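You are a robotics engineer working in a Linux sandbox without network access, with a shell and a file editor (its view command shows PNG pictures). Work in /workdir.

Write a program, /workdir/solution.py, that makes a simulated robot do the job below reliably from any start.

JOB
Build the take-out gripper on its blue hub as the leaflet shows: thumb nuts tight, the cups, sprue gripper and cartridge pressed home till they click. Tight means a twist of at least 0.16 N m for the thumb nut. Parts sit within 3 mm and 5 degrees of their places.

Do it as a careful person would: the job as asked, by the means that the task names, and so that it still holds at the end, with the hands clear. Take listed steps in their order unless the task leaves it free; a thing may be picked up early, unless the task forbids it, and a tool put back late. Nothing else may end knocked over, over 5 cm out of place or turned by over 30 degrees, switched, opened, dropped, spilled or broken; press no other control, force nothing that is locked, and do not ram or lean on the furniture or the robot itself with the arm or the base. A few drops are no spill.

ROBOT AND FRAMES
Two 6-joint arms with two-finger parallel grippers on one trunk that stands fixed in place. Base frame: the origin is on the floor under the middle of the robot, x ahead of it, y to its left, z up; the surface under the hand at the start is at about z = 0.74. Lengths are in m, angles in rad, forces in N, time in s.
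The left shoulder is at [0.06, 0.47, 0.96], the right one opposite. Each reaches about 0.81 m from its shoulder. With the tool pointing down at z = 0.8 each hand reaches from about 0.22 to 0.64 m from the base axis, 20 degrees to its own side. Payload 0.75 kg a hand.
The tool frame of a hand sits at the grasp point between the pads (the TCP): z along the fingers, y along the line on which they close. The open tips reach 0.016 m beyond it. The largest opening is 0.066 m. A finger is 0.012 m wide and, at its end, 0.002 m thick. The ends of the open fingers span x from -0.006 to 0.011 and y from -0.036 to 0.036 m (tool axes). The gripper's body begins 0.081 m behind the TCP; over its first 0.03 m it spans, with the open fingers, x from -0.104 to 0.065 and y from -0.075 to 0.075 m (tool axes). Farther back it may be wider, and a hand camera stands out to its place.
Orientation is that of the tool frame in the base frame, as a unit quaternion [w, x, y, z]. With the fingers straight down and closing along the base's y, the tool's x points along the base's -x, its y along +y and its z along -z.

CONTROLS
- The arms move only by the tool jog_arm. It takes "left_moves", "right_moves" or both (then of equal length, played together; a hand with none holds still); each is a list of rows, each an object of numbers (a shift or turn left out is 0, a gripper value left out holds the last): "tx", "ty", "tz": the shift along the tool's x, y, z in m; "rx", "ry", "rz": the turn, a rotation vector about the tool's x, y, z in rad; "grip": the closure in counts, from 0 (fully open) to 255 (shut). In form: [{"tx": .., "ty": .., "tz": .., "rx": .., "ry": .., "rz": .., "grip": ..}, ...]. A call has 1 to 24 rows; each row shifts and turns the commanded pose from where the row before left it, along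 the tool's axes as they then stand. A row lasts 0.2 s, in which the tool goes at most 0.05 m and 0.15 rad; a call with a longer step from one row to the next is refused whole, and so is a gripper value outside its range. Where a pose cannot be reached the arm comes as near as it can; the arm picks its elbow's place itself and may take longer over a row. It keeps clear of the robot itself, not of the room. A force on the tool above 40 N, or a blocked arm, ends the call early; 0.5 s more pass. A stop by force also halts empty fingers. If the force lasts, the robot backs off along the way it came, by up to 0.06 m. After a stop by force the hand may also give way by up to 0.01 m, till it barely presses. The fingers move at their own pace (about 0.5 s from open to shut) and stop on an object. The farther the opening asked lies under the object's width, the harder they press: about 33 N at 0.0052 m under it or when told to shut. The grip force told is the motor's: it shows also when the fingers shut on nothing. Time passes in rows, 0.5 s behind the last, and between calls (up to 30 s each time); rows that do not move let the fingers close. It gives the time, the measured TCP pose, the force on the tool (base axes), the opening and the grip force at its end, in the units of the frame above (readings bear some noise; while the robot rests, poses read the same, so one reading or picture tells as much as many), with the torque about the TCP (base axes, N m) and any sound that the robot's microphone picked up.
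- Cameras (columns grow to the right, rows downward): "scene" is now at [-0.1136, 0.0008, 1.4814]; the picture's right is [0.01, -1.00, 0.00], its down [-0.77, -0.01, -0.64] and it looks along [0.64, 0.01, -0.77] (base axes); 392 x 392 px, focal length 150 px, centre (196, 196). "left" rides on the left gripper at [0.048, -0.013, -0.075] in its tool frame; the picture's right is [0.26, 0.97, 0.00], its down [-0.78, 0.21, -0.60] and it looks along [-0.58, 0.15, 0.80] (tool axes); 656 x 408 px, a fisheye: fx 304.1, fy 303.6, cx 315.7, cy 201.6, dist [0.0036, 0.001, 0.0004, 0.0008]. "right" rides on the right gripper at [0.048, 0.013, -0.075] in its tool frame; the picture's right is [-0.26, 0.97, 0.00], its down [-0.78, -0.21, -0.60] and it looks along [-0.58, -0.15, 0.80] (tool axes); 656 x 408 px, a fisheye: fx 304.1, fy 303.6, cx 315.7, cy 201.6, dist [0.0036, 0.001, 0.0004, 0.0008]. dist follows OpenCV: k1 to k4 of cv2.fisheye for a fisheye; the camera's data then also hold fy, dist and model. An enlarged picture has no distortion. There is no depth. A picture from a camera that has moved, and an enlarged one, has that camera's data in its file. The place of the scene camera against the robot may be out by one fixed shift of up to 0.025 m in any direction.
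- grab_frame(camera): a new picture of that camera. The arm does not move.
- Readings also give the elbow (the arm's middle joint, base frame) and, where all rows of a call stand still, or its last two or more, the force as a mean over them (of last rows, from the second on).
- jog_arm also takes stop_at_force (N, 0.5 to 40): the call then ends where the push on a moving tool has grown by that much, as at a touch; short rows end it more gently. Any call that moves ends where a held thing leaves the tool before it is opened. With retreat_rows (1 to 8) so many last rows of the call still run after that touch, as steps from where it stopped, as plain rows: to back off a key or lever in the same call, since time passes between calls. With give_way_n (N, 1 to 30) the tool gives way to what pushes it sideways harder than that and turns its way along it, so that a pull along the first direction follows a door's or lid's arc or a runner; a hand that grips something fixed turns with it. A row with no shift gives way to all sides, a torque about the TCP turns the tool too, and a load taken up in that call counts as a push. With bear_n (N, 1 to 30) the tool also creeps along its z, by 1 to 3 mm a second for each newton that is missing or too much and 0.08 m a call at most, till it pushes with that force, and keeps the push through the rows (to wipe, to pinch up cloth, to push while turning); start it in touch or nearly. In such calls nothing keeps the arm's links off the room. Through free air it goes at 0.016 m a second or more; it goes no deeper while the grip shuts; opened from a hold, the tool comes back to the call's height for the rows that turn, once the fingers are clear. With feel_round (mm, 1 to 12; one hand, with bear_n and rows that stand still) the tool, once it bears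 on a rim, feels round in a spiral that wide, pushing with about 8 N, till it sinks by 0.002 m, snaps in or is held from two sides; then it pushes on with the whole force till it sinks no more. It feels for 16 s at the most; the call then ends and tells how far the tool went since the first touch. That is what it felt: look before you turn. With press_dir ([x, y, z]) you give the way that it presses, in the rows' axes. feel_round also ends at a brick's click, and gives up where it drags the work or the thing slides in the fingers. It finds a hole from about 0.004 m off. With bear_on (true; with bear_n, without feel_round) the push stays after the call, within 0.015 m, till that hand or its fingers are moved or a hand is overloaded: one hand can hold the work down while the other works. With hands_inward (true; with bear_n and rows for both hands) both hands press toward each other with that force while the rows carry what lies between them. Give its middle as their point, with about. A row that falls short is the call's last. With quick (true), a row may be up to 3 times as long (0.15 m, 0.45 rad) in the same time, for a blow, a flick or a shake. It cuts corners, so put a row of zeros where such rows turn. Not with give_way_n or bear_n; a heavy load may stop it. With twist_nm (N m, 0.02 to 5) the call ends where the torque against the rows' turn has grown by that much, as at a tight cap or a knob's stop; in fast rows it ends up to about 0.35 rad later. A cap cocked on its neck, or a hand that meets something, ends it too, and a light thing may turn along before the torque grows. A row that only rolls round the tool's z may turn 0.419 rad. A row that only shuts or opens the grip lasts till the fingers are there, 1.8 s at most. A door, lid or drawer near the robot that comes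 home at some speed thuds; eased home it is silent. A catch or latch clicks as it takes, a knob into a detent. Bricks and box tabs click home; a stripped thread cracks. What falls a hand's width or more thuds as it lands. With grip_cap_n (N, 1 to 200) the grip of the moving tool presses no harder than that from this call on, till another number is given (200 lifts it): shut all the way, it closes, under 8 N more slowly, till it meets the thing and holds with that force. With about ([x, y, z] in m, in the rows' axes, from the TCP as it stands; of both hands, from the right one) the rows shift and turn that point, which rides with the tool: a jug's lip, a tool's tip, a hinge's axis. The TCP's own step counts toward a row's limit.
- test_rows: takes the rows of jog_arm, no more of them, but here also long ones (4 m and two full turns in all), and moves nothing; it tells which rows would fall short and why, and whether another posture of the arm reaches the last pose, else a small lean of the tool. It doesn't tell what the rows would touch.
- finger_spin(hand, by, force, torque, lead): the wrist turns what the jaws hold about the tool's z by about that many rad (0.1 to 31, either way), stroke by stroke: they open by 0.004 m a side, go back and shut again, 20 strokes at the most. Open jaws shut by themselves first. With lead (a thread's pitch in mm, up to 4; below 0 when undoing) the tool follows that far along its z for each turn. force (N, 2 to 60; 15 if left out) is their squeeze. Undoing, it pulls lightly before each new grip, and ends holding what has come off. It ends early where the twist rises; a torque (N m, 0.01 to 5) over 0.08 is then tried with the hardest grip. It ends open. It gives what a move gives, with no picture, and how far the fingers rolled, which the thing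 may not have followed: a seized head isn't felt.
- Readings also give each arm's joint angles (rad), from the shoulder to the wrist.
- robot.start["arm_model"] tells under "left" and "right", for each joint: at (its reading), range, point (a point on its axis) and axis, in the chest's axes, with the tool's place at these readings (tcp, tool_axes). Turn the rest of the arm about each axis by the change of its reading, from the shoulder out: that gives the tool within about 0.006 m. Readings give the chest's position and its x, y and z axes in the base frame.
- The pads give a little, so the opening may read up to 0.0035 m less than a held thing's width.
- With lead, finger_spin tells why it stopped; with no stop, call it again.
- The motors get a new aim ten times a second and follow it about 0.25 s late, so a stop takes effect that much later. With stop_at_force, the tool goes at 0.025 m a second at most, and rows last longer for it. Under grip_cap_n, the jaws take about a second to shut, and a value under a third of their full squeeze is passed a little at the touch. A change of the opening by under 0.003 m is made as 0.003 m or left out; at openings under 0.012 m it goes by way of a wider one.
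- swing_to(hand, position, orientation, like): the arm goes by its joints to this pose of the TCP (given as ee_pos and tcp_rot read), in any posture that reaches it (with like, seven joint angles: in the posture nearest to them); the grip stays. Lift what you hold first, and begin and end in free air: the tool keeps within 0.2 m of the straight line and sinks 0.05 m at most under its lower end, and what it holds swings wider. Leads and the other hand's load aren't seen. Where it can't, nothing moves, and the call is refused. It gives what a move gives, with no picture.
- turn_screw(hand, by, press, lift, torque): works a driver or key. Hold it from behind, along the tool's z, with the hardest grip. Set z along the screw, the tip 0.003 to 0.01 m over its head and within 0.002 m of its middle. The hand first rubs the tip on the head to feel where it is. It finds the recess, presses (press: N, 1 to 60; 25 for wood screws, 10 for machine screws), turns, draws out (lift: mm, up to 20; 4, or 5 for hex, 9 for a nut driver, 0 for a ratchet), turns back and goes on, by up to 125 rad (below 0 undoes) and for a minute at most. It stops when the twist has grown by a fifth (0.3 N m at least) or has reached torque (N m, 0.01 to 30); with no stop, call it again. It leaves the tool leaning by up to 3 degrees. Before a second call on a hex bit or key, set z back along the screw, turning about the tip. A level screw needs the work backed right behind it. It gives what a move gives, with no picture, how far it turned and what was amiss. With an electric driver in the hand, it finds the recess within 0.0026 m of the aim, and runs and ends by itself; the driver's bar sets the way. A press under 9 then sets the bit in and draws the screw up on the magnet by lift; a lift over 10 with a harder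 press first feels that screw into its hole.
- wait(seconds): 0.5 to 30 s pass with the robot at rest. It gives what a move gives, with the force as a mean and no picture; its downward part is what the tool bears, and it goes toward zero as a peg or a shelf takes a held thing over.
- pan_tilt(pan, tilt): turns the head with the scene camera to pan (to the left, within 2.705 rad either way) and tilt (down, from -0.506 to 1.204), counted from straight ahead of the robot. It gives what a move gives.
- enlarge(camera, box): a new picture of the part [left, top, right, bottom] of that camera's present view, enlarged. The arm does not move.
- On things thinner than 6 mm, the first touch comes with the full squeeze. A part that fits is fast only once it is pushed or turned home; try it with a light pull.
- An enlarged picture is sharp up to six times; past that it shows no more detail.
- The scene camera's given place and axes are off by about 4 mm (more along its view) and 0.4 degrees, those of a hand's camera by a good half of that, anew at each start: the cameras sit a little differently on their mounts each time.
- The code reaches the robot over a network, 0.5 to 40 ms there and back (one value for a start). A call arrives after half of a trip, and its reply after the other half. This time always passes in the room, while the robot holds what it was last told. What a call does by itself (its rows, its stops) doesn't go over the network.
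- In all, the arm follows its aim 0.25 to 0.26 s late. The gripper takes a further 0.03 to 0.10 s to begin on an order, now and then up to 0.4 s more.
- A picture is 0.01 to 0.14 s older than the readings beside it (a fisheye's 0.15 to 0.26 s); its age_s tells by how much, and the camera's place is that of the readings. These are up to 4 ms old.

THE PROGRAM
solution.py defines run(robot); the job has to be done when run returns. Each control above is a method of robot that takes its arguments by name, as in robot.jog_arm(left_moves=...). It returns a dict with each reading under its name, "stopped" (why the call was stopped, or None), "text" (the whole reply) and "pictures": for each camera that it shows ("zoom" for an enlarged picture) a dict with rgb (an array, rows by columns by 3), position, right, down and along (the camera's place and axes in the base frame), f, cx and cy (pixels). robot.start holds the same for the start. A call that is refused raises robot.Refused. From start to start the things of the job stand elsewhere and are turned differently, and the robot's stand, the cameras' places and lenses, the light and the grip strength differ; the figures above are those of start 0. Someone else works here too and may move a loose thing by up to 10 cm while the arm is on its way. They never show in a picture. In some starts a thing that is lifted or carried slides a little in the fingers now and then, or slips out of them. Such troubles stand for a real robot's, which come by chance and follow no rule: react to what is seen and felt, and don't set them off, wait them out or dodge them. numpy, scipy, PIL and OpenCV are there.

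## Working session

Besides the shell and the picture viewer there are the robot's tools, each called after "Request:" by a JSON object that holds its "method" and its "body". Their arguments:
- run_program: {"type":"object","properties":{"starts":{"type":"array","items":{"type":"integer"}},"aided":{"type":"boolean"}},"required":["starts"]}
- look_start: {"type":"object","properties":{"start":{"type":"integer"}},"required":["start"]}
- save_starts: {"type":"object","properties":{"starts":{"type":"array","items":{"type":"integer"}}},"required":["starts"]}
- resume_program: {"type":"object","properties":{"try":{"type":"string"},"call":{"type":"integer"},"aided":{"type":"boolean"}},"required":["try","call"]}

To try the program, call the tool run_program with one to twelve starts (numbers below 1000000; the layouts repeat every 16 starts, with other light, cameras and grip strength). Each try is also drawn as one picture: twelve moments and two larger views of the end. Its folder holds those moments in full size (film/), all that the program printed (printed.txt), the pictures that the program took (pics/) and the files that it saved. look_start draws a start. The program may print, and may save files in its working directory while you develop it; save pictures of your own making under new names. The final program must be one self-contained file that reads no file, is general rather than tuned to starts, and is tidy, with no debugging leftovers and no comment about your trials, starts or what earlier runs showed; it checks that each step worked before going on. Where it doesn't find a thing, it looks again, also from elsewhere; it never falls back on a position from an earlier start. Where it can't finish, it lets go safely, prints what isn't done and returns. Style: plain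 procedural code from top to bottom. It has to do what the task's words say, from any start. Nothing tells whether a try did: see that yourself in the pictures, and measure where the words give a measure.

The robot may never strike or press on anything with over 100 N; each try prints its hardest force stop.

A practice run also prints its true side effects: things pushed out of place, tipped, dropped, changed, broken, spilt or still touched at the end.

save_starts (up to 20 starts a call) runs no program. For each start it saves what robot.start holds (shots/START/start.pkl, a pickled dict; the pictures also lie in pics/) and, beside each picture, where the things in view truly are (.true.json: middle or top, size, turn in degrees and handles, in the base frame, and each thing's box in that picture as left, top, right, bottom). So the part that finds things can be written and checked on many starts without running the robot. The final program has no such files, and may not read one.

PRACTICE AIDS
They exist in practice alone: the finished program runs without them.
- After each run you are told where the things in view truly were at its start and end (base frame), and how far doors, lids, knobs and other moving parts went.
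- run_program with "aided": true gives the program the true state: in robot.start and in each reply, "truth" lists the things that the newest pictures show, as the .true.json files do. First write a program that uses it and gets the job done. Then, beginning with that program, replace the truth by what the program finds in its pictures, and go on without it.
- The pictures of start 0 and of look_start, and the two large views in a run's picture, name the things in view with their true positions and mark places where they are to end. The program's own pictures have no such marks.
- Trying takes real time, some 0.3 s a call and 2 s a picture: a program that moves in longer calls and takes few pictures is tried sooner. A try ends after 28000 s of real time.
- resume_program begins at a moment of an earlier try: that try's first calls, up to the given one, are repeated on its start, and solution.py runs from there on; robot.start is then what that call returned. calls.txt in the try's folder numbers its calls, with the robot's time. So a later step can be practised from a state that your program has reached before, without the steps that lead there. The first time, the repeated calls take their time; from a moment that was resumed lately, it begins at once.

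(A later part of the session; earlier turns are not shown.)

Request:
{"method": "run_program", "body": {"starts": [0], "aided": true}}

```text
start 0: the program crashed; ended at 7 s after 6 calls; force stops 0; side effects: none; picture: runs/007_start0/film.png
truly, at the start (base frame, m): cup rail middle [0.547, 0.144, 0.771], turned -85.0 degrees; cup rail middle [0.592, 0.13, 0.771], turned -87.0 degrees; thumb nut middle [0.424, 0.143, 0.747], turned -73.0 degrees; suction cup middle [0.513, -0.211, 0.763], turned -86.0 degrees; suction cup middle [0.518, -0.275, 0.763], turned -86.0 degrees; thumb nut middle [0.487, 0.082, 0.747], turned -64.0 degrees; suction cup middle [0.577, -0.207, 0.763], turned -86.0 degrees; suction cup middle [0.581, -0.271, 0.763], turned -86.0 degrees; sprue gripper middle [0.375, -0.142, 0.78], turned -89.0 degrees; vacuum cartridge middle [0.376, -0.21, 0.771], turned -89.0 degrees; parts block middle [0.376, -0.176, 0.749], turned -89.0 degrees; peg board middle [0.547, -0.241, 0.748], turned -86.0 degrees
truly, at the end (base frame, m): cup rail middle [0.547, 0.144, 0.771], turned -85.0 degrees; cup rail middle [0.592, 0.13, 0.771], turned -87.0 degrees; thumb nut middle [0.424, 0.143, 0.747], turned -73.0 degrees; suction cup middle [0.513, -0.211, 0.763], turned -86.0 degrees; suction cup middle [0.518, -0.275, 0.763], turned -86.0 degrees; thumb nut middle [0.487, 0.082, 0.747], turned -64.0 degrees; suction cup middle [0.577, -0.207, 0.763], turned -86.0 degrees; suction cup middle [0.581, -0.271, 0.763], turned -86.0 degrees; sprue gripper middle [0.375, -0.142, 0.78], turned -89.0 degrees; vacuum cartridge middle [0.376, -0.21, 0.771], turned -89.0 degrees; parts block middle [0.376, -0.176, 0.749], turned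 -89.0 degrees; gripper leaflet middle [0.738, 0.037, 0.873], turned -92.0 degrees; peg board middle [0.547, -0.241, 0.748], turned -86.0 degrees
left mount ok True [ 43.78 -13.35 -71.99]
right mount ok True [ 47.32  12.8  -78.18]
left 0.91 [ 2.95 -1.72 -0.78  0.74 -0.6   0.21] [ 0.01  0.    0.01  0.   -0.   -0.  ]
Traceback (most recent call last):
  File "solution.py", line 649, in run
    try: main(Rec(robot))
         ~~~~^^^^^^^^^^^^
  File "solution.py", line 626, in main
    A=setup(robot); a=A['right']; rng=np.random.default_rng(0)
  File "solution.py", line 614, in setup
    move(a,hand_pose(place,head*DEG,tilt*DEG),speed=0.2,rests=3)
    ~~~~^^^^^^^^^^^^^^^^^^^^^^^^^^^^^^^^^^^^^^^^^^^^^^^^^^^^^^^^
  File "solution.py", line 502, in move
    raise Trouble("the %s hand cannot reach its next pose" % arm["hand"])
<run_path>.Trouble: the left hand cannot reach its next pose
```

```bash
cd /workdir; R=$(ls -d runs/* | tail -1); echo $R; cat $R/printed.txt
```

```text
runs/007_start0
left mount ok True [ 43.78 -13.35 -71.99]
right mount ok True [ 47.32  12.8  -78.18]
left 0.91 [ 2.95 -1.72 -0.78  0.74 -0.6   0.21] [ 0.01  0.    0.01  0.   -0.   -0.  ]
Traceback (most recent call last):
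  File "solution.py", line 649, in run
    try: main(Rec(robot))
         ~~~~^^^^^^^^^^^^
  File "solution.py", line 626, in main
    A=setup(robot); a=A['right']; rng=np.random.default_rng(0)
  File "solution.py", line 614, in setup
    move(a,hand_pose(place,head*DEG,tilt*DEG),speed=0.2,rests=3)
    ~~~~^^^^^^^^^^^^^^^^^^^^^^^^^^^^^^^^^^^^^^^^^^^^^^^^^^^^^^^^
  File "solution.py", line 502, in move
    raise Trouble("the %s hand cannot reach its next pose" % arm["hand"])
<run_path>.Trouble: the left hand cannot reach its next pose
```

```bash
cd /workdir; ls; wc -l src/* dev/*
```

```text
dev
pics
runs
shots
solution.py
src
start0
    67 src/10_geometry.py
    43 src/20_shapes.py
    27 src/25_parts.py
   182 src/30_vision.py
   265 src/40_arm.py
    41 dev/ba0.py
    26 dev/base0.py
    17 dev/crop.py
    10 dev/data.py
    22 dev/e1.py
    58 dev/env.py
    22 dev/finger.py
    56 dev/hubfit.pkl
    19 dev/hubpos.py
    47 dev/kin.py
  4987 dev/kindata.pkl
     8 dev/mk.sh
    15 dev/models.py
    18 dev/mont.py
    12 dev/mount.py
    19 dev/rec.py
    21 dev/setup.py
    17 dev/t1.py
    22 dev/t2.py
    12 dev/t3.py
    14 dev/t4.py
    30 dev/t5.py
    17 dev/t6.py
  6094 total
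```

```bash
cd /workdir; cat src/10_geometry.py src/20_shapes.py src/25_parts.py src/30_vision.py
```

```text
import cv2
import numpy as np
from scipy.spatial import ConvexHull
from scipy.spatial.transform import Rotation

MM = 0.001
DEG = np.pi / 180
UP = np.array([0.0, 0.0, 1.0])


# ---------------------------------------------------------------- poses (4 x 4 matrices)

def pose(place=(0, 0, 0), axes=None):
    T = np.eye(4)
    T[:3, 3] = place
    if axes is not None:
        T[:3, :3] = axes
    return T


def inv(T):
    return pose(-T[:3, :3].T @ T[:3, 3], T[:3, :3].T)


def apply(T, points):
    return np.asarray(points, float) @ T[:3, :3].T + T[:3, 3]


def spin(vector):
    return cv2.Rodrigues(np.asarray(vector, float))[0]


def spin_vector(axes):
    return Rotation.from_matrix(axes).as_rotvec()


def step_pose(step):
    return pose(step[:3], spin(step[3:6]))


def pose_step(T):
    return np.r_[T[:3, 3], spin_vector(T[:3, :3])]


def upright(place, yaw=0.0):
    return pose(place, spin(UP * yaw))


def shifted(T, shift):
    return pose(T[:3, 3] + shift, T[:3, :3])


def yaw_of(T):
    return np.arctan2(T[1, 0], T[0, 0])


def lean_of(T):
    return np.arccos(np.clip(T[2, 2], -1, 1))


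def wrap(angle, period=2 * np.pi):
    return (angle + period / 2) % period - period / 2


def norm(vector):
    return float(np.linalg.norm(vector))


# ---------------------------------------------------------------- shapes: lists of convex solids, given in mm

GROUND, BLUE, NAVY, STEEL, SLATE, BLACK, ALU, BRASS, RED, MAROON, GREEN, YELLOW, WOOD, FINGER, VAGUE = range(15)
COLOURS = np.array([
    [0.08, -0.15, -0.1], [-0.45, 0.55, -0.7], [-0.45, 0.6, -1.7], [0.0, 0.0, 0.0], [0.0, 0.1, -0.9],
    [0.0, 0.02, -1.3], [0.0, 0.02, 0.0], [0.3, -1.1, -0.5], [0.9, -0.35, -0.5], [0.9, -0.35, -1.6],
    [-0.85, -0.45, -0.8], [0.2, -1.4, -0.2], [0.26, -0.42, -0.1], [0.03, 0.0, -1.3], [0.0, 0.0, 0.0]])
COLOUR_SPREAD = np.array([0.2, 0.25, 0.6])
CONTRAST = np.linalg.norm((COLOURS[:, None] - COLOURS) / COLOUR_SPREAD, axis=2)
CONTRAST[VAGUE] = CONTRAST[:, VAGUE] = 0


def solid(stuff, corners, sharp=True, cone=None):
    """The convex hull of the corners. Solids that are not sharp only hide what lies behind them."""
    corners = np.asarray(corners, float) * MM
    hull = ConvexHull(corners)
    lines = []
    if cone is None:
        for face, neighbours in enumerate(hull.neighbors):
            for k, other in enumerate(neighbours):
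                if other > face and hull.equations[face, :3] @ hull.equations[other, :3] < 0.99:
                    lines.append(corners[np.delete(hull.simplices[face], k)])
    middle = (corners.min(0) + corners.max(0)) / 2
    return {"stuff": stuff, "sharp": sharp, "cone": cone, "lines": lines, "corners": corners, "middle": middle,
            "planes": np.unique(np.round(hull.equations, 7), axis=0),
            "radius": np.linalg.norm(corners - middle, axis=1).max()}


def box(stuff, xs, ys, zs, sharp=True):
    return [solid(stuff, [(x, y, z) for x in xs for y in ys for z in zs], sharp)]


def lathe(stuff, profile, x=0.0, y=0.0, sharp=True):
    """A turned body from its (radius, height) profile."""
    angles = np.arange(24) * np.pi / 12
    solids = []
    for (r0, z0), (r1, z1) in zip(profile, profile[1:]):
        if z1 > z0:
            corners = [(x + r * np.cos(a), y + r * np.sin(a), z) for r, z in ((r0, z0), (r1, z1)) for a in angles]
            solids.append(solid(stuff, corners, sharp, tuple(MM * np.array([x, y, r0, z0, r1, z1]))))
    return solids


def hub_shape():
    """Origin on the table under the square socket, x along the beam toward the round socket."""
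    plate = [(i * (59.75 - a), j * (59.75 - b), z) for i in (-1, 1) for j in (-1, 1)
             for a, b, z in ((1, 1, 9.9), (0, 1, 8.9), (1, 0, 8.9), (0, 1, 0.8), (1, 0, 0.8))]
    shape = [solid(SLATE, plate)] + lathe(VAGUE, [(20, 10), (20, 32), (31, 32), (31, 44)], sharp=False)
    shape += box(BLUE, (-62, 112), (-30, 30), (44.3, 66)) + box(VAGUE, (83, 99), (-53, -30), (47, 63), False)
    shape += box(NAVY, (-6.2, 6.2), (-10.2, 10.2), (65, 66.02)) + lathe(NAVY, [(5.85, 65), (5.85, 66.02)], 90.9)
    for x in (-42, 42):
        shape += lathe(STEEL, [(2.93, 66), (2.93, 96.7), (2.1, 97.7)], x)
        for side in (-1, 1):
            shape += box(BLUE, (x + side * 10.9, x + side * 14.3), (-30, 30), (66, 70.3))
    return shape


def finger_shape(side):
    """In the tool frame, with the jaws shut."""
    tip = [(x, side * y, 16.1) for x in (8.1, -1.95) for y in (0, 1.7)]
    tip += [(x, side * y, -37) for x in (18.74, -20.74) for y in (5.16, 24.9)]
    root = [(x, side * y, z) for x, z in ((18, -36), (25, -42), (28, -51), (24, -62), (24, -70), (-27, -70), (-28, -55), (-21.5, -36))
            for y in (5, 30 if z < -40 else 25)]
    return [solid(FINGER, tip), solid(VAGUE, root, False)]


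HUB = hub_shape()
FINGERS = {side: finger_shape(side) for side in (-1, 1)}


# ---------------------------------------------------------------- fitting shapes to pictures

def make_view(picture, camera):
    """A pinhole picture with its camera's pose and its colours as log(r/g), log(b/g), log(light)."""
    rgb = np.asarray(picture["rgb"], np.float32)
    logs = np.log(cv2.GaussianBlur(rgb, (0, 0), 0.7) + 8)
    light = logs @ np.float32([0.35, 0.45, 0.2])
    colours = np.dstack([logs[..., 0] - logs[..., 1], logs[..., 2] - logs[..., 1], light - np.percentile(light, 85)])
    return {"rgb": rgb, "colours": colours.astype(np.float32), "T": camera, "f": picture["f"],
            "centre": np.array([picture["cx"], picture["cy"]])}


def project(view, points):
    local = apply(inv(view["T"]), points)
    return view["centre"] + view["f"] * local[..., :2] / np.maximum(local[..., 2:], 1e-4)


def rays(view, pixels):
    flat = (np.asarray(pixels, float) - view["centre"]) / view["f"]
    ways = np.concatenate([flat, np.ones_like(flat[..., :1])], -1) @ view["T"][:3, :3].T
    return ways / np.linalg.norm(ways, axis=-1, keepdims=True)


def cast(eye, ways, things):
    """Distance to, and stuff of, the first solid on each ray; things is a list of (shape, pose)."""
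    far = np.full(len(ways), np.inf)
    stuff = np.zeros(len(ways), int)
    for shape, T in things:
        start, local = apply(inv(T), eye), ways @ T[:3, :3]
        for solid in shape:
            to_middle = solid["middle"] - start
            near = np.nonzero(to_middle @ to_middle - np.maximum(local @ to_middle, 0) ** 2 < solid["radius"] ** 2)[0]
            if len(near) == 0:
                continue
            slope = local[near] @ solid["planes"][:, :3].T
            cross = -(solid["planes"][:, :3] @ start + solid["planes"][:, 3]) / np.where(slope == 0, 1e-12, slope)
            enter = np.where(slope < 0, cross, 0).max(1)
            leave = np.where(slope >= 0, cross, np.inf).min(1)
            hit = (enter < leave) & (enter < far[near])
            far[near[hit]] = enter[hit]
            stuff[near[hit]] = solid["stuff"]
    return far, stuff


def outline(shape, eye, spacing):
    """Points and directions along the edges and silhouettes of a shape, in its own frame."""
    points, tangents = [], []
    for solid in shape:
        if not solid["sharp"]:
            continue
        lines = list(solid["lines"])
        if solid["cone"]:
            x, y, r0, z0, r1, z1 = solid["cone"]
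            for r, z in ((r0, z0), (r1, z1)):
                a = np.linspace(0, 2 * np.pi, max(8, int(2 * np.pi * r / spacing)), endpoint=False)
                points.append(np.c_[x + r * np.cos(a), y + r * np.sin(a), np.full(len(a), z)])
                tangents.append(np.c_[-np.sin(a), np.cos(a), np.zeros(len(a))])
            ratio = (r0 + (r1 - r0) * (eye[2] - z0) / (z1 - z0)) / max(np.hypot(eye[0] - x, eye[1] - y), 1e-6)
            if abs(ratio) < 1:
                for a in np.arctan2(eye[1] - y, eye[0] - x) + np.array([-1, 1]) * np.arccos(ratio):
                    lines.append([np.array([x + r * np.cos(a), y + r * np.sin(a), z]) for r, z in ((r0, z0), (r1, z1))])
        for a, b in lines:
            count = int(norm(b - a) / spacing + 0.5)
            if count:
                points.append(a + np.outer((np.arange(count) + 0.5) / count, b - a))
                tangents.append(np.tile((b - a) / norm(b - a), (count, 1)))
    return np.concatenate(points), np.concatenate(tangents)


def visible_edges(view, things, others, gap):
    """Edge points of the things that should show in the view, with the stuff on their two sides."""
    eye = view["T"][:3, 3]
    points, tangents = [], []
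    for shape, T in things:
        local_eye = apply(inv(T), eye)
        p, t = outline(shape, local_eye, gap * norm(local_eye) / view["f"])
        points.append(apply(T, p))
        tangents.append(t @ T[:3, :3].T)
    points, tangents = np.concatenate(points), np.concatenate(tangents)
    pixels = project(view, points)
    along = project(view, points + 0.1 * MM * tangents) - pixels
    distance = np.linalg.norm(points - eye, axis=1)
    length = np.linalg.norm(along, axis=1)
    keep = np.all((pixels > 4) & (pixels < np.array(view["rgb"].shape[1::-1]) - 5), axis=1)
    keep &= ((points - eye) @ view["T"][:3, 2] > 0.01) & (length > 0.02 * MM * view["f"] / distance)
    points, pixels, distance = points[keep], pixels[keep], distance[keep]
    normals = along[keep][:, ::-1] * [1, -1] / length[keep, None]
    aside = normals * np.maximum(1.0, 0.3 * MM * view["f"] / distance)[:, None]
    far, stuff = cast(eye, rays(view, np.r_[pixels - aside, pixels, pixels + aside]), things + others)
    far, stuff = far.reshape(3, -1), stuff.reshape(3, -1)
    slack = 0.6 * MM + 1.5 * distance / view["f"]
    keep = (far[1] > distance - slack) & (np.maximum(far[0], far[2]) > distance - slack)
    keep &= CONTRAST[stuff[0], stuff[2]] > 1.0
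    return {"points": points[keep], "pixels": pixels[keep], "normals": normals[keep],
            "first": stuff[0, keep], "second": stuff[2, keep]}


def sample(image, pixels):
    shape = pixels.shape[:-1]
    grid = np.ascontiguousarray(pixels.reshape(shape[0], -1, 2), np.float32)
    return cv2.remap(image, grid, None, cv2.INTER_LINEAR, borderMode=cv2.BORDER_REPLICATE).reshape(shape + (3,))


def blend(colours, edges):
    """How far each colour has gone from the stuff on an edge's first side (0) to that on its second (1)."""
    first = COLOURS[edges["first"]]
    change = COLOURS[edges["second"]] - first
    weights = change / COLOUR_SPREAD ** 2
    weights /= np.sum(weights * change, 1, keepdims=True)
    return np.clip(np.einsum("nkc,nc->nk", colours, weights) - np.sum(first * weights, 1, keepdims=True), 0, 1)


def best_shift(view, edges, reach):
    """The shift of the picture, within reach pixels, that puts the most edge points on fitting edges."""
    stride = max(2.0, reach / 18)
    pick = slice(None, None, len(edges["pixels"]) // 250 + 1)
    edges = {key: value[pick] for key, value in edges.items()}
    steps = np.arange(-int(reach / stride), int(reach / stride) + 1) * stride
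    shifts = np.stack(np.meshgrid(steps, steps), -1).reshape(-1, 2)
    soft = cv2.GaussianBlur(view["colours"], (0, 0), stride / 3)
    at = edges["pixels"][:, None] + shifts
    aside = edges["normals"][:, None] * stride
    score = (blend(sample(soft, at + aside), edges) - blend(sample(soft, at - aside), edges)).mean(0)
    return shifts[np.argmax(score * (1 - 0.15 * np.sum(shifts ** 2, 1) / reach ** 2))]


def find_edges(view, edges, reach):
    """For each edge point: how far along its normal the picture's edge lies, and how clear that is."""
    steps = np.arange(-reach - 4, reach + 5.0)
    at = edges["pixels"][:, None] + steps[:, None] * edges["normals"][:, None]
    level = blend(sample(view["colours"], at), edges)
    rise = (level[:, 6:-2] + level[:, 5:-3] - level[:, 3:-5] - level[:, 2:-6]) / 2
    best = np.argmax(np.minimum(rise, 0.6 + 0.2 * rise) * np.exp(-0.5 * (steps[4:-4] / (reach + 1)) ** 2), 1)
    rows = np.arange(len(best))
    strip = sample(view["rgb"], at)[rows[:, None], best[:, None] + np.arange(1, 8)]
    across = strip[:, 5:].mean(1) - strip[:, :2].mean(1)
    slope = np.maximum(np.einsum("nkc,nc->nk", np.diff(strip, axis=1), across), 0) ** 2 + 1e-9
    return steps[4:-4][best] + slope @ np.arange(-2.5, 3) / slope.sum(1), rise[rows, best]


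def edge_jacobian(view, edges, T):
    """How a small step of the pose T, in its own frame, moves the edge points along their normals."""
    local = apply(inv(view["T"]), edges["points"])
    n = edges["normals"]
    gradient = np.c_[n, -np.sum(n * local[:, :2], 1) / local[:, 2]] * view["f"] / local[:, 2:]
    gradient = gradient @ view["T"][:3, :3].T @ T[:3, :3]
    return np.c_[gradient, np.cross(apply(inv(T), edges["points"]), gradient)]


def fit(view, pieces, guess, spread, others=(), reach=0.0):
    """The pose of a rigid group of pieces (shape, pose in the group) that fits the picture's edges.

    spread is the uncertainty of the guess along and about its own axes, reach the distance searched round it.
    Returns the pose, the share of the edge points that were found, and the covariance of the pose."""
    T, others = guess.copy(), list(others)
    prior = np.diag(1 / np.asarray(spread, float) ** 2)
    information, share = prior, 0.0
    scale = view["f"] / norm(T[:3, 3] - view["T"][:3, 3])
    wide = int(np.clip(2.0 * MM * scale, 4, 16))
    for number, window in enumerate(([0] if reach else []) + [wide, wide, wide // 2 + 1, 3, 2]):
        edges = visible_edges(view, [(shape, T @ place) for shape, place in pieces], others, np.clip(MM * scale, 2.5, 6))
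        if len(edges["pixels"]) < 12:
            return guess, 0.0, np.linalg.inv(prior)
        if window == 0:
            offsets = edges["normals"] @ best_shift(view, edges, max(reach * scale, 4))
            clear, noise = np.ones(len(offsets)), [100.0]
        else:
            offsets, clear = find_edges(view, edges, window)
            noise = np.geomspace(max(window / 2, 0.7), max(window / 8, 0.7), 6)
        J = edge_jacobian(view, edges, T)
        drift = pose_step(inv(guess) @ T)
        step = np.zeros(6)
        for width in noise:
            weights = np.clip(3 * clear - 0.3, 0, 1) / (1 + ((offsets - J @ step) / width) ** 2) ** 2
            weights *= min(1, 60 / len(weights)) / (0.5 if window else 3.0) ** 2
            information = J.T @ (weights[:, None] * J) + prior
            step = np.linalg.solve(information, J.T @ (weights * offsets) - prior @ drift)
        T = T @ step_pose(step)
        share = float(np.mean((clear > 0.15) & (np.abs(offsets - J @ step) < max(1.2, 0.25 * MM * scale))))
    return T, share, np.linalg.inv(information)
```

```bash
cd /workdir; cat src/40_arm.py; cat dev/mk.sh dev/rec.py dev/setup.py dev/e1.py
```

```text
# ---------------------------------------------------------------- the arms
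# The world frame is the hub's. Each arm learns how its readings map into it from its own looks at the hub.

JOINTS = [0, 1, 3, 4, 5, 6]
GIVE = np.array([11.0, 2.8, 2.7, 10.0, 8.0, 100.0]) * 1e-3        # rad per N m
STICK = np.array([4.0, 1.0, 1.0, 2.5, 2.5, 6.0]) * 1e-3           # rad of friction without load
LOAD_STICK = np.array([0.0, 0.55, 0.65, 0.0, 0.0, 0.0])           # friction as a share of the load
LINKS = [(1, 0.79, 1, 2, 0.68), (2, 0.32, 2, 4, 0.35), (3, 0.41, 2, 4, 0.84), (4, 0.77, 4, 6, 0.54)]
WRIST = 0.2
REACH = 0.595
OPEN = 0.066
PINCH = pose([3 * MM, 0, 14 * MM])                                # between the fingertips, in the tool frame
MAP_SPREAD = np.array([0.03, 0.03, 0.02, 0.08, 0.008, 0.008, 0.04, 0.04, 0.04, 0.005, 0.005, 0.005])


class Trouble(Exception):
    """A step did not work."""


def quaternion_axes(q):
    return Rotation.from_quat([q[1], q[2], q[3], q[0]]).as_matrix()


def camera_pose(picture):
    axes = np.array([picture["right"], picture["down"], picture["along"]]).T
    return pose(picture["position"], Rotation.from_matrix(axes).as_matrix())


def make_arm(robot, hand):
    start, model = robot.start, robot.start["arm_model"][hand]
    chest = pose(start["chest position"], np.array(start["chest axes"]).T)
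    axes = np.array(model["axis"])[JOINTS] @ chest[:3, :3].T
    tool = chest @ pose(model["tcp"], Rotation.from_matrix(np.array(model["tool_axes"]).T).as_matrix())
    arm = {"robot": robot, "hand": hand, "at": np.array(model["at"])[JOINTS], "range": np.array(model["range"])[JOINTS],
           "points": apply(chest, np.array(model["point"])[JOINTS]), "axes": axes / np.linalg.norm(axes, axis=1)[:, None],
           "tool": tool, "lens": start["pictures"][hand], "mount": inv(tool) @ camera_pose(start["pictures"][hand]),
           "base": np.eye(4), "map": np.zeros(12), "trim": np.eye(4), "sightings": [], "aim": None,
           "way": np.zeros(6), "bias": np.zeros((3, 6)), "held": None, "sounds": []}
    note(arm, start)
    return arm


def forward(arm, q):
    """The tool's pose as the readings give it, its Jacobian, and the torques of the arm's weight."""
    R, shift = np.eye(3), np.zeros(3)
    axes, points = np.empty((6, 3)), np.empty((7, 3))
    for j in range(6):
        axes[j], points[j] = R @ arm["axes"][j], R @ arm["points"][j] + shift
        R = R @ spin(arm["axes"][j] * (q[j] - arm["at"][j]))
        shift = points[j] - R @ arm["points"][j]
    T = pose(shift, R) @ arm["tool"]
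    points[6] = T[:3, 3]
    weight = np.zeros(6)
    for last, mass, a, b, share in LINKS:
        lever = (points[a] + share * (points[b] - points[a]) - points[:last + 1])
        weight[:last + 1] += 9.81 * mass * (axes[:last + 1, 1] * lever[:, 0] - axes[:last + 1, 0] * lever[:, 1])
    return T, np.r_[np.cross(axes, points[6] - points[:6]).T, axes.T], weight


def inverse(arm, T, q):
    """Joint angles near q that give the pose T, and how far they miss it."""
    q = np.array(q, float)
    for _ in range(40):
        now, J, _ = forward(arm, q)
        error = np.r_[T[:3, 3] - now[:3, 3], spin_vector(T[:3, :3] @ now[:3, :3].T)]
        if np.abs(error).max() < 2e-6:
            break
        step = np.linalg.solve(J.T @ J + 1e-6 * np.eye(6), J.T @ error)
        q += step * min(1, 0.3 / np.abs(step).max())
        q[2] = max(q[2], 0.25)
    return q, np.abs(error).max()


def note(arm, reply):
    hand = arm["hand"]
    read = pose(reply[hand + "_ee_pos"], quaternion_axes(reply[hand + "_tcp_rot"]))
    arm["q"] = inverse(arm, read, np.array(reply[hand + "_joint angles"])[JOINTS])[0]
    arm["width"], arm["squeeze"] = reply[hand + "_gripper_width"], reply[hand + "_finger_force"]
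    arm["force"], arm["torque"] = np.array(reply[hand + "_force"]), np.array(reply[hand + "_ft_torque"])
    arm["sounds"] += [line for line in reply["text"].splitlines() if "sound" in line]


def mapping(arm, values):
    """The base in the world, the joints' true offsets, and the hand's twist on the wrist."""
    return upright(values[:3], values[3]) @ arm["base"], np.r_[0, values[4:9]], pose(axes=spin(values[9:]))


def tool_pose(arm, q=None):
    """Where the tool truly is, in the world."""
    base, offsets, twist = mapping(arm, arm["map"])
    return base @ forward(arm, (arm["q"] if q is None else q) + offsets)[0] @ twist @ arm["trim"]


def shoulder(arm):
    return apply(mapping(arm, arm["map"])[0], arm["points"][1])


def joints_for(arm, T, q):
    """The joint readings, near q, at which the tool truly is at T; None if it can't get there."""
    base, offsets, twist = mapping(arm, arm["map"])
    if norm(T[:3, 3] - WRIST * T[:3, 2] - shoulder(arm)) > REACH + 0.008:
        return None
    q, miss = inverse(arm, inv(base) @ T @ inv(twist @ arm["trim"]), q + offsets)
    q = q - offsets
    return q if miss < 1e-4 and np.all((q > arm["range"][:, 0] + 0.05) & (q < arm["range"][:, 1] - 0.05)) else None


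def learn(arm, seen, covariance):
    """Take in a look at the hub that showed the tool at the pose seen."""
    covariance = covariance + np.diag([0.4 * MM] * 3 + [0.1 * DEG] * 3) ** 2
    arm["sightings"].append((arm["q"].copy(), seen, np.linalg.cholesky(np.linalg.inv(covariance)).T))

    def misfit(values):
        base, offsets, twist = mapping(arm, values)
        errors = [scale @ pose_step(inv(T) @ base @ forward(arm, q + offsets)[0] @ twist) for q, T, scale in arm["sightings"]]
        return np.concatenate(errors + [values / MAP_SPREAD])

    for _ in range(3):
        error = misfit(arm["map"])
        J = np.array([(misfit(arm["map"] + step) - error) / 1e-6 for step in 1e-6 * np.eye(12)]).T
        arm["map"] = arm["map"] - np.linalg.lstsq(J, error, rcond=None)[0]


def lag(arm, q, way, force=(0, 0, 0)):
    """How far each joint rests from its aim after a move in the given way, with the tool pushing by force."""
    _, J, weight = forward(arm, q)
    load = GIVE * (weight - J[:3].T @ np.asarray(force, float))
    return load - way * (STICK + LOAD_STICK * np.abs(load)) + arm["bias"][way.astype(int), np.arange(6)]


def counts(width):
    return int(round(np.clip(255 * (1 - width / OPEN), 0, 255)))


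def send(arm, aims, rests=1, **options):
    """Take the commanded pose through the aims (joint angles). Returns why it was stopped, or None."""
    rows, last = [], arm["aim"]
    for aim in aims:
        T = forward(arm, aim)[0]
        step = pose_step(inv(last) @ T)
        parts = int(max(norm(step[:3]) / 0.048, norm(step[3:]) / 0.145)) + 1
        for k in range(parts):
            shift = spin(step[3:] * k / parts).T @ step[:3]
            rows.append(dict(zip(("tx", "ty", "tz", "rx", "ry", "rz"), (np.r_[shift, step[3:]] / parts).tolist())))
        last = T
    rows += [{"tz": 0.0}] * rests
    for first in range(0, len(rows), 24):
        reply = arm["robot"].jog_arm(**{arm["hand"] + "_moves": rows[first:first + 24]}, **options)
        note(arm, reply)
        if reply["stopped"]:
            arm["aim"] = forward(arm, arm["q"] - lag(arm, arm["q"], np.zeros(6)))[0]
            return reply["stopped"]
    arm["aim"] = last
    return None


def swing(arm, q):
    """Go by the joints; this also sets the commanded pose beyond doubt."""
    arm["way"] = np.sign(q - arm["q"])
    aim = forward(arm, q - lag(arm, q, arm["way"]))[0]
    x, y, z, w = Rotation.from_matrix(aim[:3, :3]).as_quat().tolist()
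    like = np.insert(q, 2, 0.0).tolist()
    note(arm, arm["robot"].swing_to(hand=arm["hand"], position=aim[:3, 3].tolist(), orientation=[w, x, y, z], like=like))
    arm["aim"] = aim


def between(A, B, stride, turn):
    """Poses on the straight way from A to B, without A."""
    shift, rotation = B[:3, 3] - A[:3, 3], spin_vector(A[:3, :3].T @ B[:3, :3])
    count = int(max(norm(shift) / stride, norm(rotation) / turn)) + 1
    return [pose(A[:3, 3] + shift * k / count, A[:3, :3] @ spin(rotation * k / count)) for k in range(1, count + 1)]


def move(arm, *stops, speed=0.12, free=True, force=(0, 0, 0), **options):
    """Take the tool straight through the stops, with the joints' sag and friction allowed for."""
    q, last, aims = arm["q"], tool_pose(arm), []
    way = arm["way"]
    for stop in stops:
        for T in between(last, stop, speed * 0.2, 0.13):
            after = joints_for(arm, T, q)
            if after is None:
                raise Trouble("the %s hand cannot reach its next pose" % arm["hand"])
            way = np.where(np.abs(after - q) > 3e-4, np.sign(after - q), way)
            q = after
            aims.append(q - lag(arm, q, way, force))
        last = stop
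    before, arm["way"] = arm["q"], way
    stopped = send(arm, aims, **options)
    if free and not stopped:
        gain = np.where(np.abs(arm["q"] - before) < 0.3 * np.abs(q - before), 1.5, 0.8)
        index = way.astype(int), np.arange(6)
        arm["bias"][index] = np.clip(arm["bias"][index] + gain * (arm["q"] - q), -0.012, 0.012)
    return stopped


def settle(arm, T, within=0.3 * MM, point=PINCH):
    """Bring the tool to T in free air, correcting till the given point of it is within that distance."""
    for _ in range(7):
        miss = norm(((tool_pose(arm) - T) @ point)[:3, 3])
        if miss < within:
            break
        move(arm, T, speed=0.06)
    return miss


def set_jaws(arm, width, **options):
    rows = [{"grip": counts(width)}] + [{"tz": 0.0}] * 2
    note(arm, arm["robot"].jog_arm(**{arm["hand"] + "_moves": rows}, **options))


def hand_pose(place, heading, tilt):
    """The tool with its fingertips at place, leaning by tilt so that it points toward heading, jaws level."""
    axes = spin(UP * heading) @ spin([0, -tilt, 0]) @ np.diag([-1.0, 1.0, -1.0])
    return pose(place, axes) @ inv(PINCH)


# ---------------------------------------------------------------- the hand cameras

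def fingers(arm, tool):
    return [(FINGERS[side], tool @ pose([0, side * arm["width"] / 2, 0])) for side in (-1, 1)]


def corners(things):
    return np.concatenate([apply(T, solid["corners"]) for shape, T in things for solid in shape])


def fisheye_pixels(arm, camera, points):
    local = apply(inv(camera), points)
    radius = np.maximum(np.hypot(local[:, 0], local[:, 1]), 1e-9)
    lens = arm["lens"]
    return [lens["cx"], lens["cy"]] + lens["f"] * (np.arctan2(radius, local[:, 2]) / radius)[:, None] * local[:, :2]


def look(arm, points, margin=25):
    """An enlarged picture from the hand's camera that takes in the points."""
    camera = tool_pose(arm) @ arm["mount"]
    pixels = fisheye_pixels(arm, camera, points)
    height, width = arm["lens"]["rgb"].shape[:2]
    low = np.clip(pixels.min(0) - margin, [width / 2 - 220, 0], [width / 2 + 110, height - 110])
    high = np.clip(pixels.max(0) + margin, low + 110, [width / 2 + 220, height])
    reply = arm["robot"].enlarge(camera=arm["hand"], box=[int(v) for v in (*low, *high)])
    return make_view(reply["pictures"]["zoom"], camera)


def calibrate_camera(arm):
    """Find how the camera truly sits on the hand, from where it sees the open fingers."""
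    tool = tool_pose(arm)
    view = look(arm, apply(tool, [(x, y, z) for x, z in ((0.008, 0.016), (-0.012, -0.012)) for y in (-0.036, 0.036)]))
    seen, share, _ = fit(view, fingers(arm, np.eye(4)), tool, [2.5 * MM] * 3 + [0.15 * DEG] * 3, reach=7 * MM)
    seen, share, _ = fit(view, fingers(arm, np.eye(4)), seen, [2.5 * MM] * 3 + [0.15 * DEG] * 3)
    if share > 0.7:
        arm["mount"] = inv(seen) @ view["T"]
    return share > 0.7


def hub_sighting(arm, view, pieces, others, spread, reach):
    """Where the view says that the tool is, going by the hub; the share of edges found; the covariance."""
    tool = view["T"] @ inv(arm["mount"])
    hub, share, covariance = fit(view, pieces, np.eye(4), spread, fingers(arm, tool) + others, reach)
    seen = inv(hub) @ tool
    R, (x, y, z) = seen[:3, :3].T, seen[:3, 3]
    carry = np.block([[R, R @ np.array([[0, z, -y], [-z, 0, x], [y, -x, 0]])], [np.zeros((3, 3)), R]])
    return seen, share, carry @ covariance @ carry.T

#!/bin/bash
cd /workdir; cat $(ls src/[1-5]*.py) dev/rec.py dev/setup.py $1 > solution.py; cat >> solution.py <<'EOT'

def run(robot):
    try: main(Rec(robot))
    finally: dump()
EOT
python3 -c "import solution"

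import pickle
np.set_printoptions(precision=2,suppress=True,linewidth=170)
LOG=[]; NOTES=[]
class Rec:
    def __init__(s,robot): s._r=robot; s.start=robot.start; s.Refused=robot.Refused; s.truth=robot.start.get('truth')
    def __getattr__(s,n):
        def f(**k):
            r=getattr(s._r,n)(**k)
            if r.get('truth'): s.truth=r['truth']
            LOG.append((n,k,{a:(b if a!='pictures' else {c:{x:y for x,y in p.items() if x!='rgb'} for c,p in b.items()}) for a,b in r.items()}))
            if r['stopped']: print('   [%d] %s stopped: %s'%(len(LOG),n,r['stopped']))
            return r
        return f
_look=look
def look(arm,*a,**k):
    v=_look(arm,*a,**k); LOG[-1][2]['pictures']['zoom'].update(T=v['T'],mount=arm['mount'].copy(),width=arm['width'],call=len(LOG),held=arm['held'] and arm['held']['pose'].copy()); v['call']=len(LOG); return v
def dump(): pickle.dump(LOG,open('log.pkl','wb'))
def mmdeg(T): return np.round(pose_step(T)*[1000,1000,1000,57.3,57.3,57.3],2)
def setup(robot,hands=('left','right')):
    A={h:make_arm(robot,h) for h in('left','right')}
    for h,a in A.items():
        a['base']=inv(upright([0.513,-0.063,0.74])); s=1 if h=='left' else -1
        a['home']=hand_pose([-0.25,0.063+s*0.33,0.26],0,0)
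        swing(a,joints_for(a,a['home'],a['q']))
        print(h,'mount ok',calibrate_camera(a),a['mount'][:3,3]*1000)
    for h in hands:
        a=A[h]; s=1 if h=='left' else -1
        for place,head,tilt in (([(-0.07,0.08,0.15),-45,10],[(-0.12,0.0,0.17),-5,25],[(0.0,0.10,0.16),-85,35],[(-0.14,0.10,0.13),-35,30]) if s>0 else ([(-0.05,-0.05,0.16),45,10],[(-0.10,-0.01,0.17),0,20],[(0.02,-0.07,0.15),90,30],[(-0.06,-0.07,0.14),40,35])):
            move(a,hand_pose(place,head*DEG,tilt*DEG),speed=0.2,rests=3)
            v=look(a,corners([(HUB,np.eye(4))]))
            seen,q,C=hub_sighting(a,v,[(HUB,np.eye(4))],[],[0.01]*3+[0.04]*3,0.03 if len(a['sightings'])<2 else 0.008)
            e=mmdeg(inv(tool_pose(a))@seen)
            if q>0.6: learn(a,seen,C)
            print(h,'%.2f'%q,e,mmdeg(inv(tool_pose(a))@seen))
        print(a['map']*1000)
        move(a,shifted(tool_pose(a),[-0.03,0,0.04]),a['home'],speed=0.2)
    return A
def truth_of(robot,name):
    return [(np.array(t['centre'])-[0.513,-0.063,0.74],t['yaw']*DEG,t) for t in robot.start['truth'] if t['name']==name]
def main(robot):
    A=setup(robot); a=A['right']; rng=np.random.default_rng(0)
    T0=hand_pose([0.042,0,0.14],40*DEG,25*DEG)
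    move(a,shifted(T0,[0,0,0.03]),T0)
    for k in range(8):
        T=shifted(T0,rng.normal(0,1.2*MM,3)) if k<6 else shifted(T0,[0,0,-0.01*(k-5)]); n=len(LOG); errs=[]
        for i in range(5):
            move(a,T,speed=0.05); errs.append((tool_pose(a)-T)[:3,3]*1000)
        print('settle',*[np.round(e,1) for e in errs])
    print(a['bias']*1000)
    set_jaws(a,0)
    T0=hand_pose([-0.12,0.03,0.02],52*DEG,25*DEG)
    move(a,shifted(tool_pose(a),[0,0,0.04]),shifted(T0,[0,0,0.13]),T0); settle(a,T0)
    for z in (0.012,0.008,0.006,0.004,0.002,0.0):
        T=shifted(T0,[0,0,z-0.02]); move(a,T,speed=0.03,free=False); print('z',z,(tool_pose(a)-T)[:3,3]*1000,a['force'])
    T=tool_pose(a); q=a['q']
    for F in (3,6,9,12,15,20,25,30,35,20,10,0):
        st=send(a,[q-lag(a,q,a['way'],[0,0,-F])],rests=2); qc=inverse(a,a['aim'],q)[0]
        print('F',F,mmdeg(inv(T)@tool_pose(a)),a['force'],a['torque'],'lag',np.round((a['q']-qc)*1000),'JF',forward(a,q)[1][:3].T@a['force'],st)
        if st: break
    print(forward(a,q)[1:],q)
    move(a,shifted(T0,[0,0,0.05]))
```

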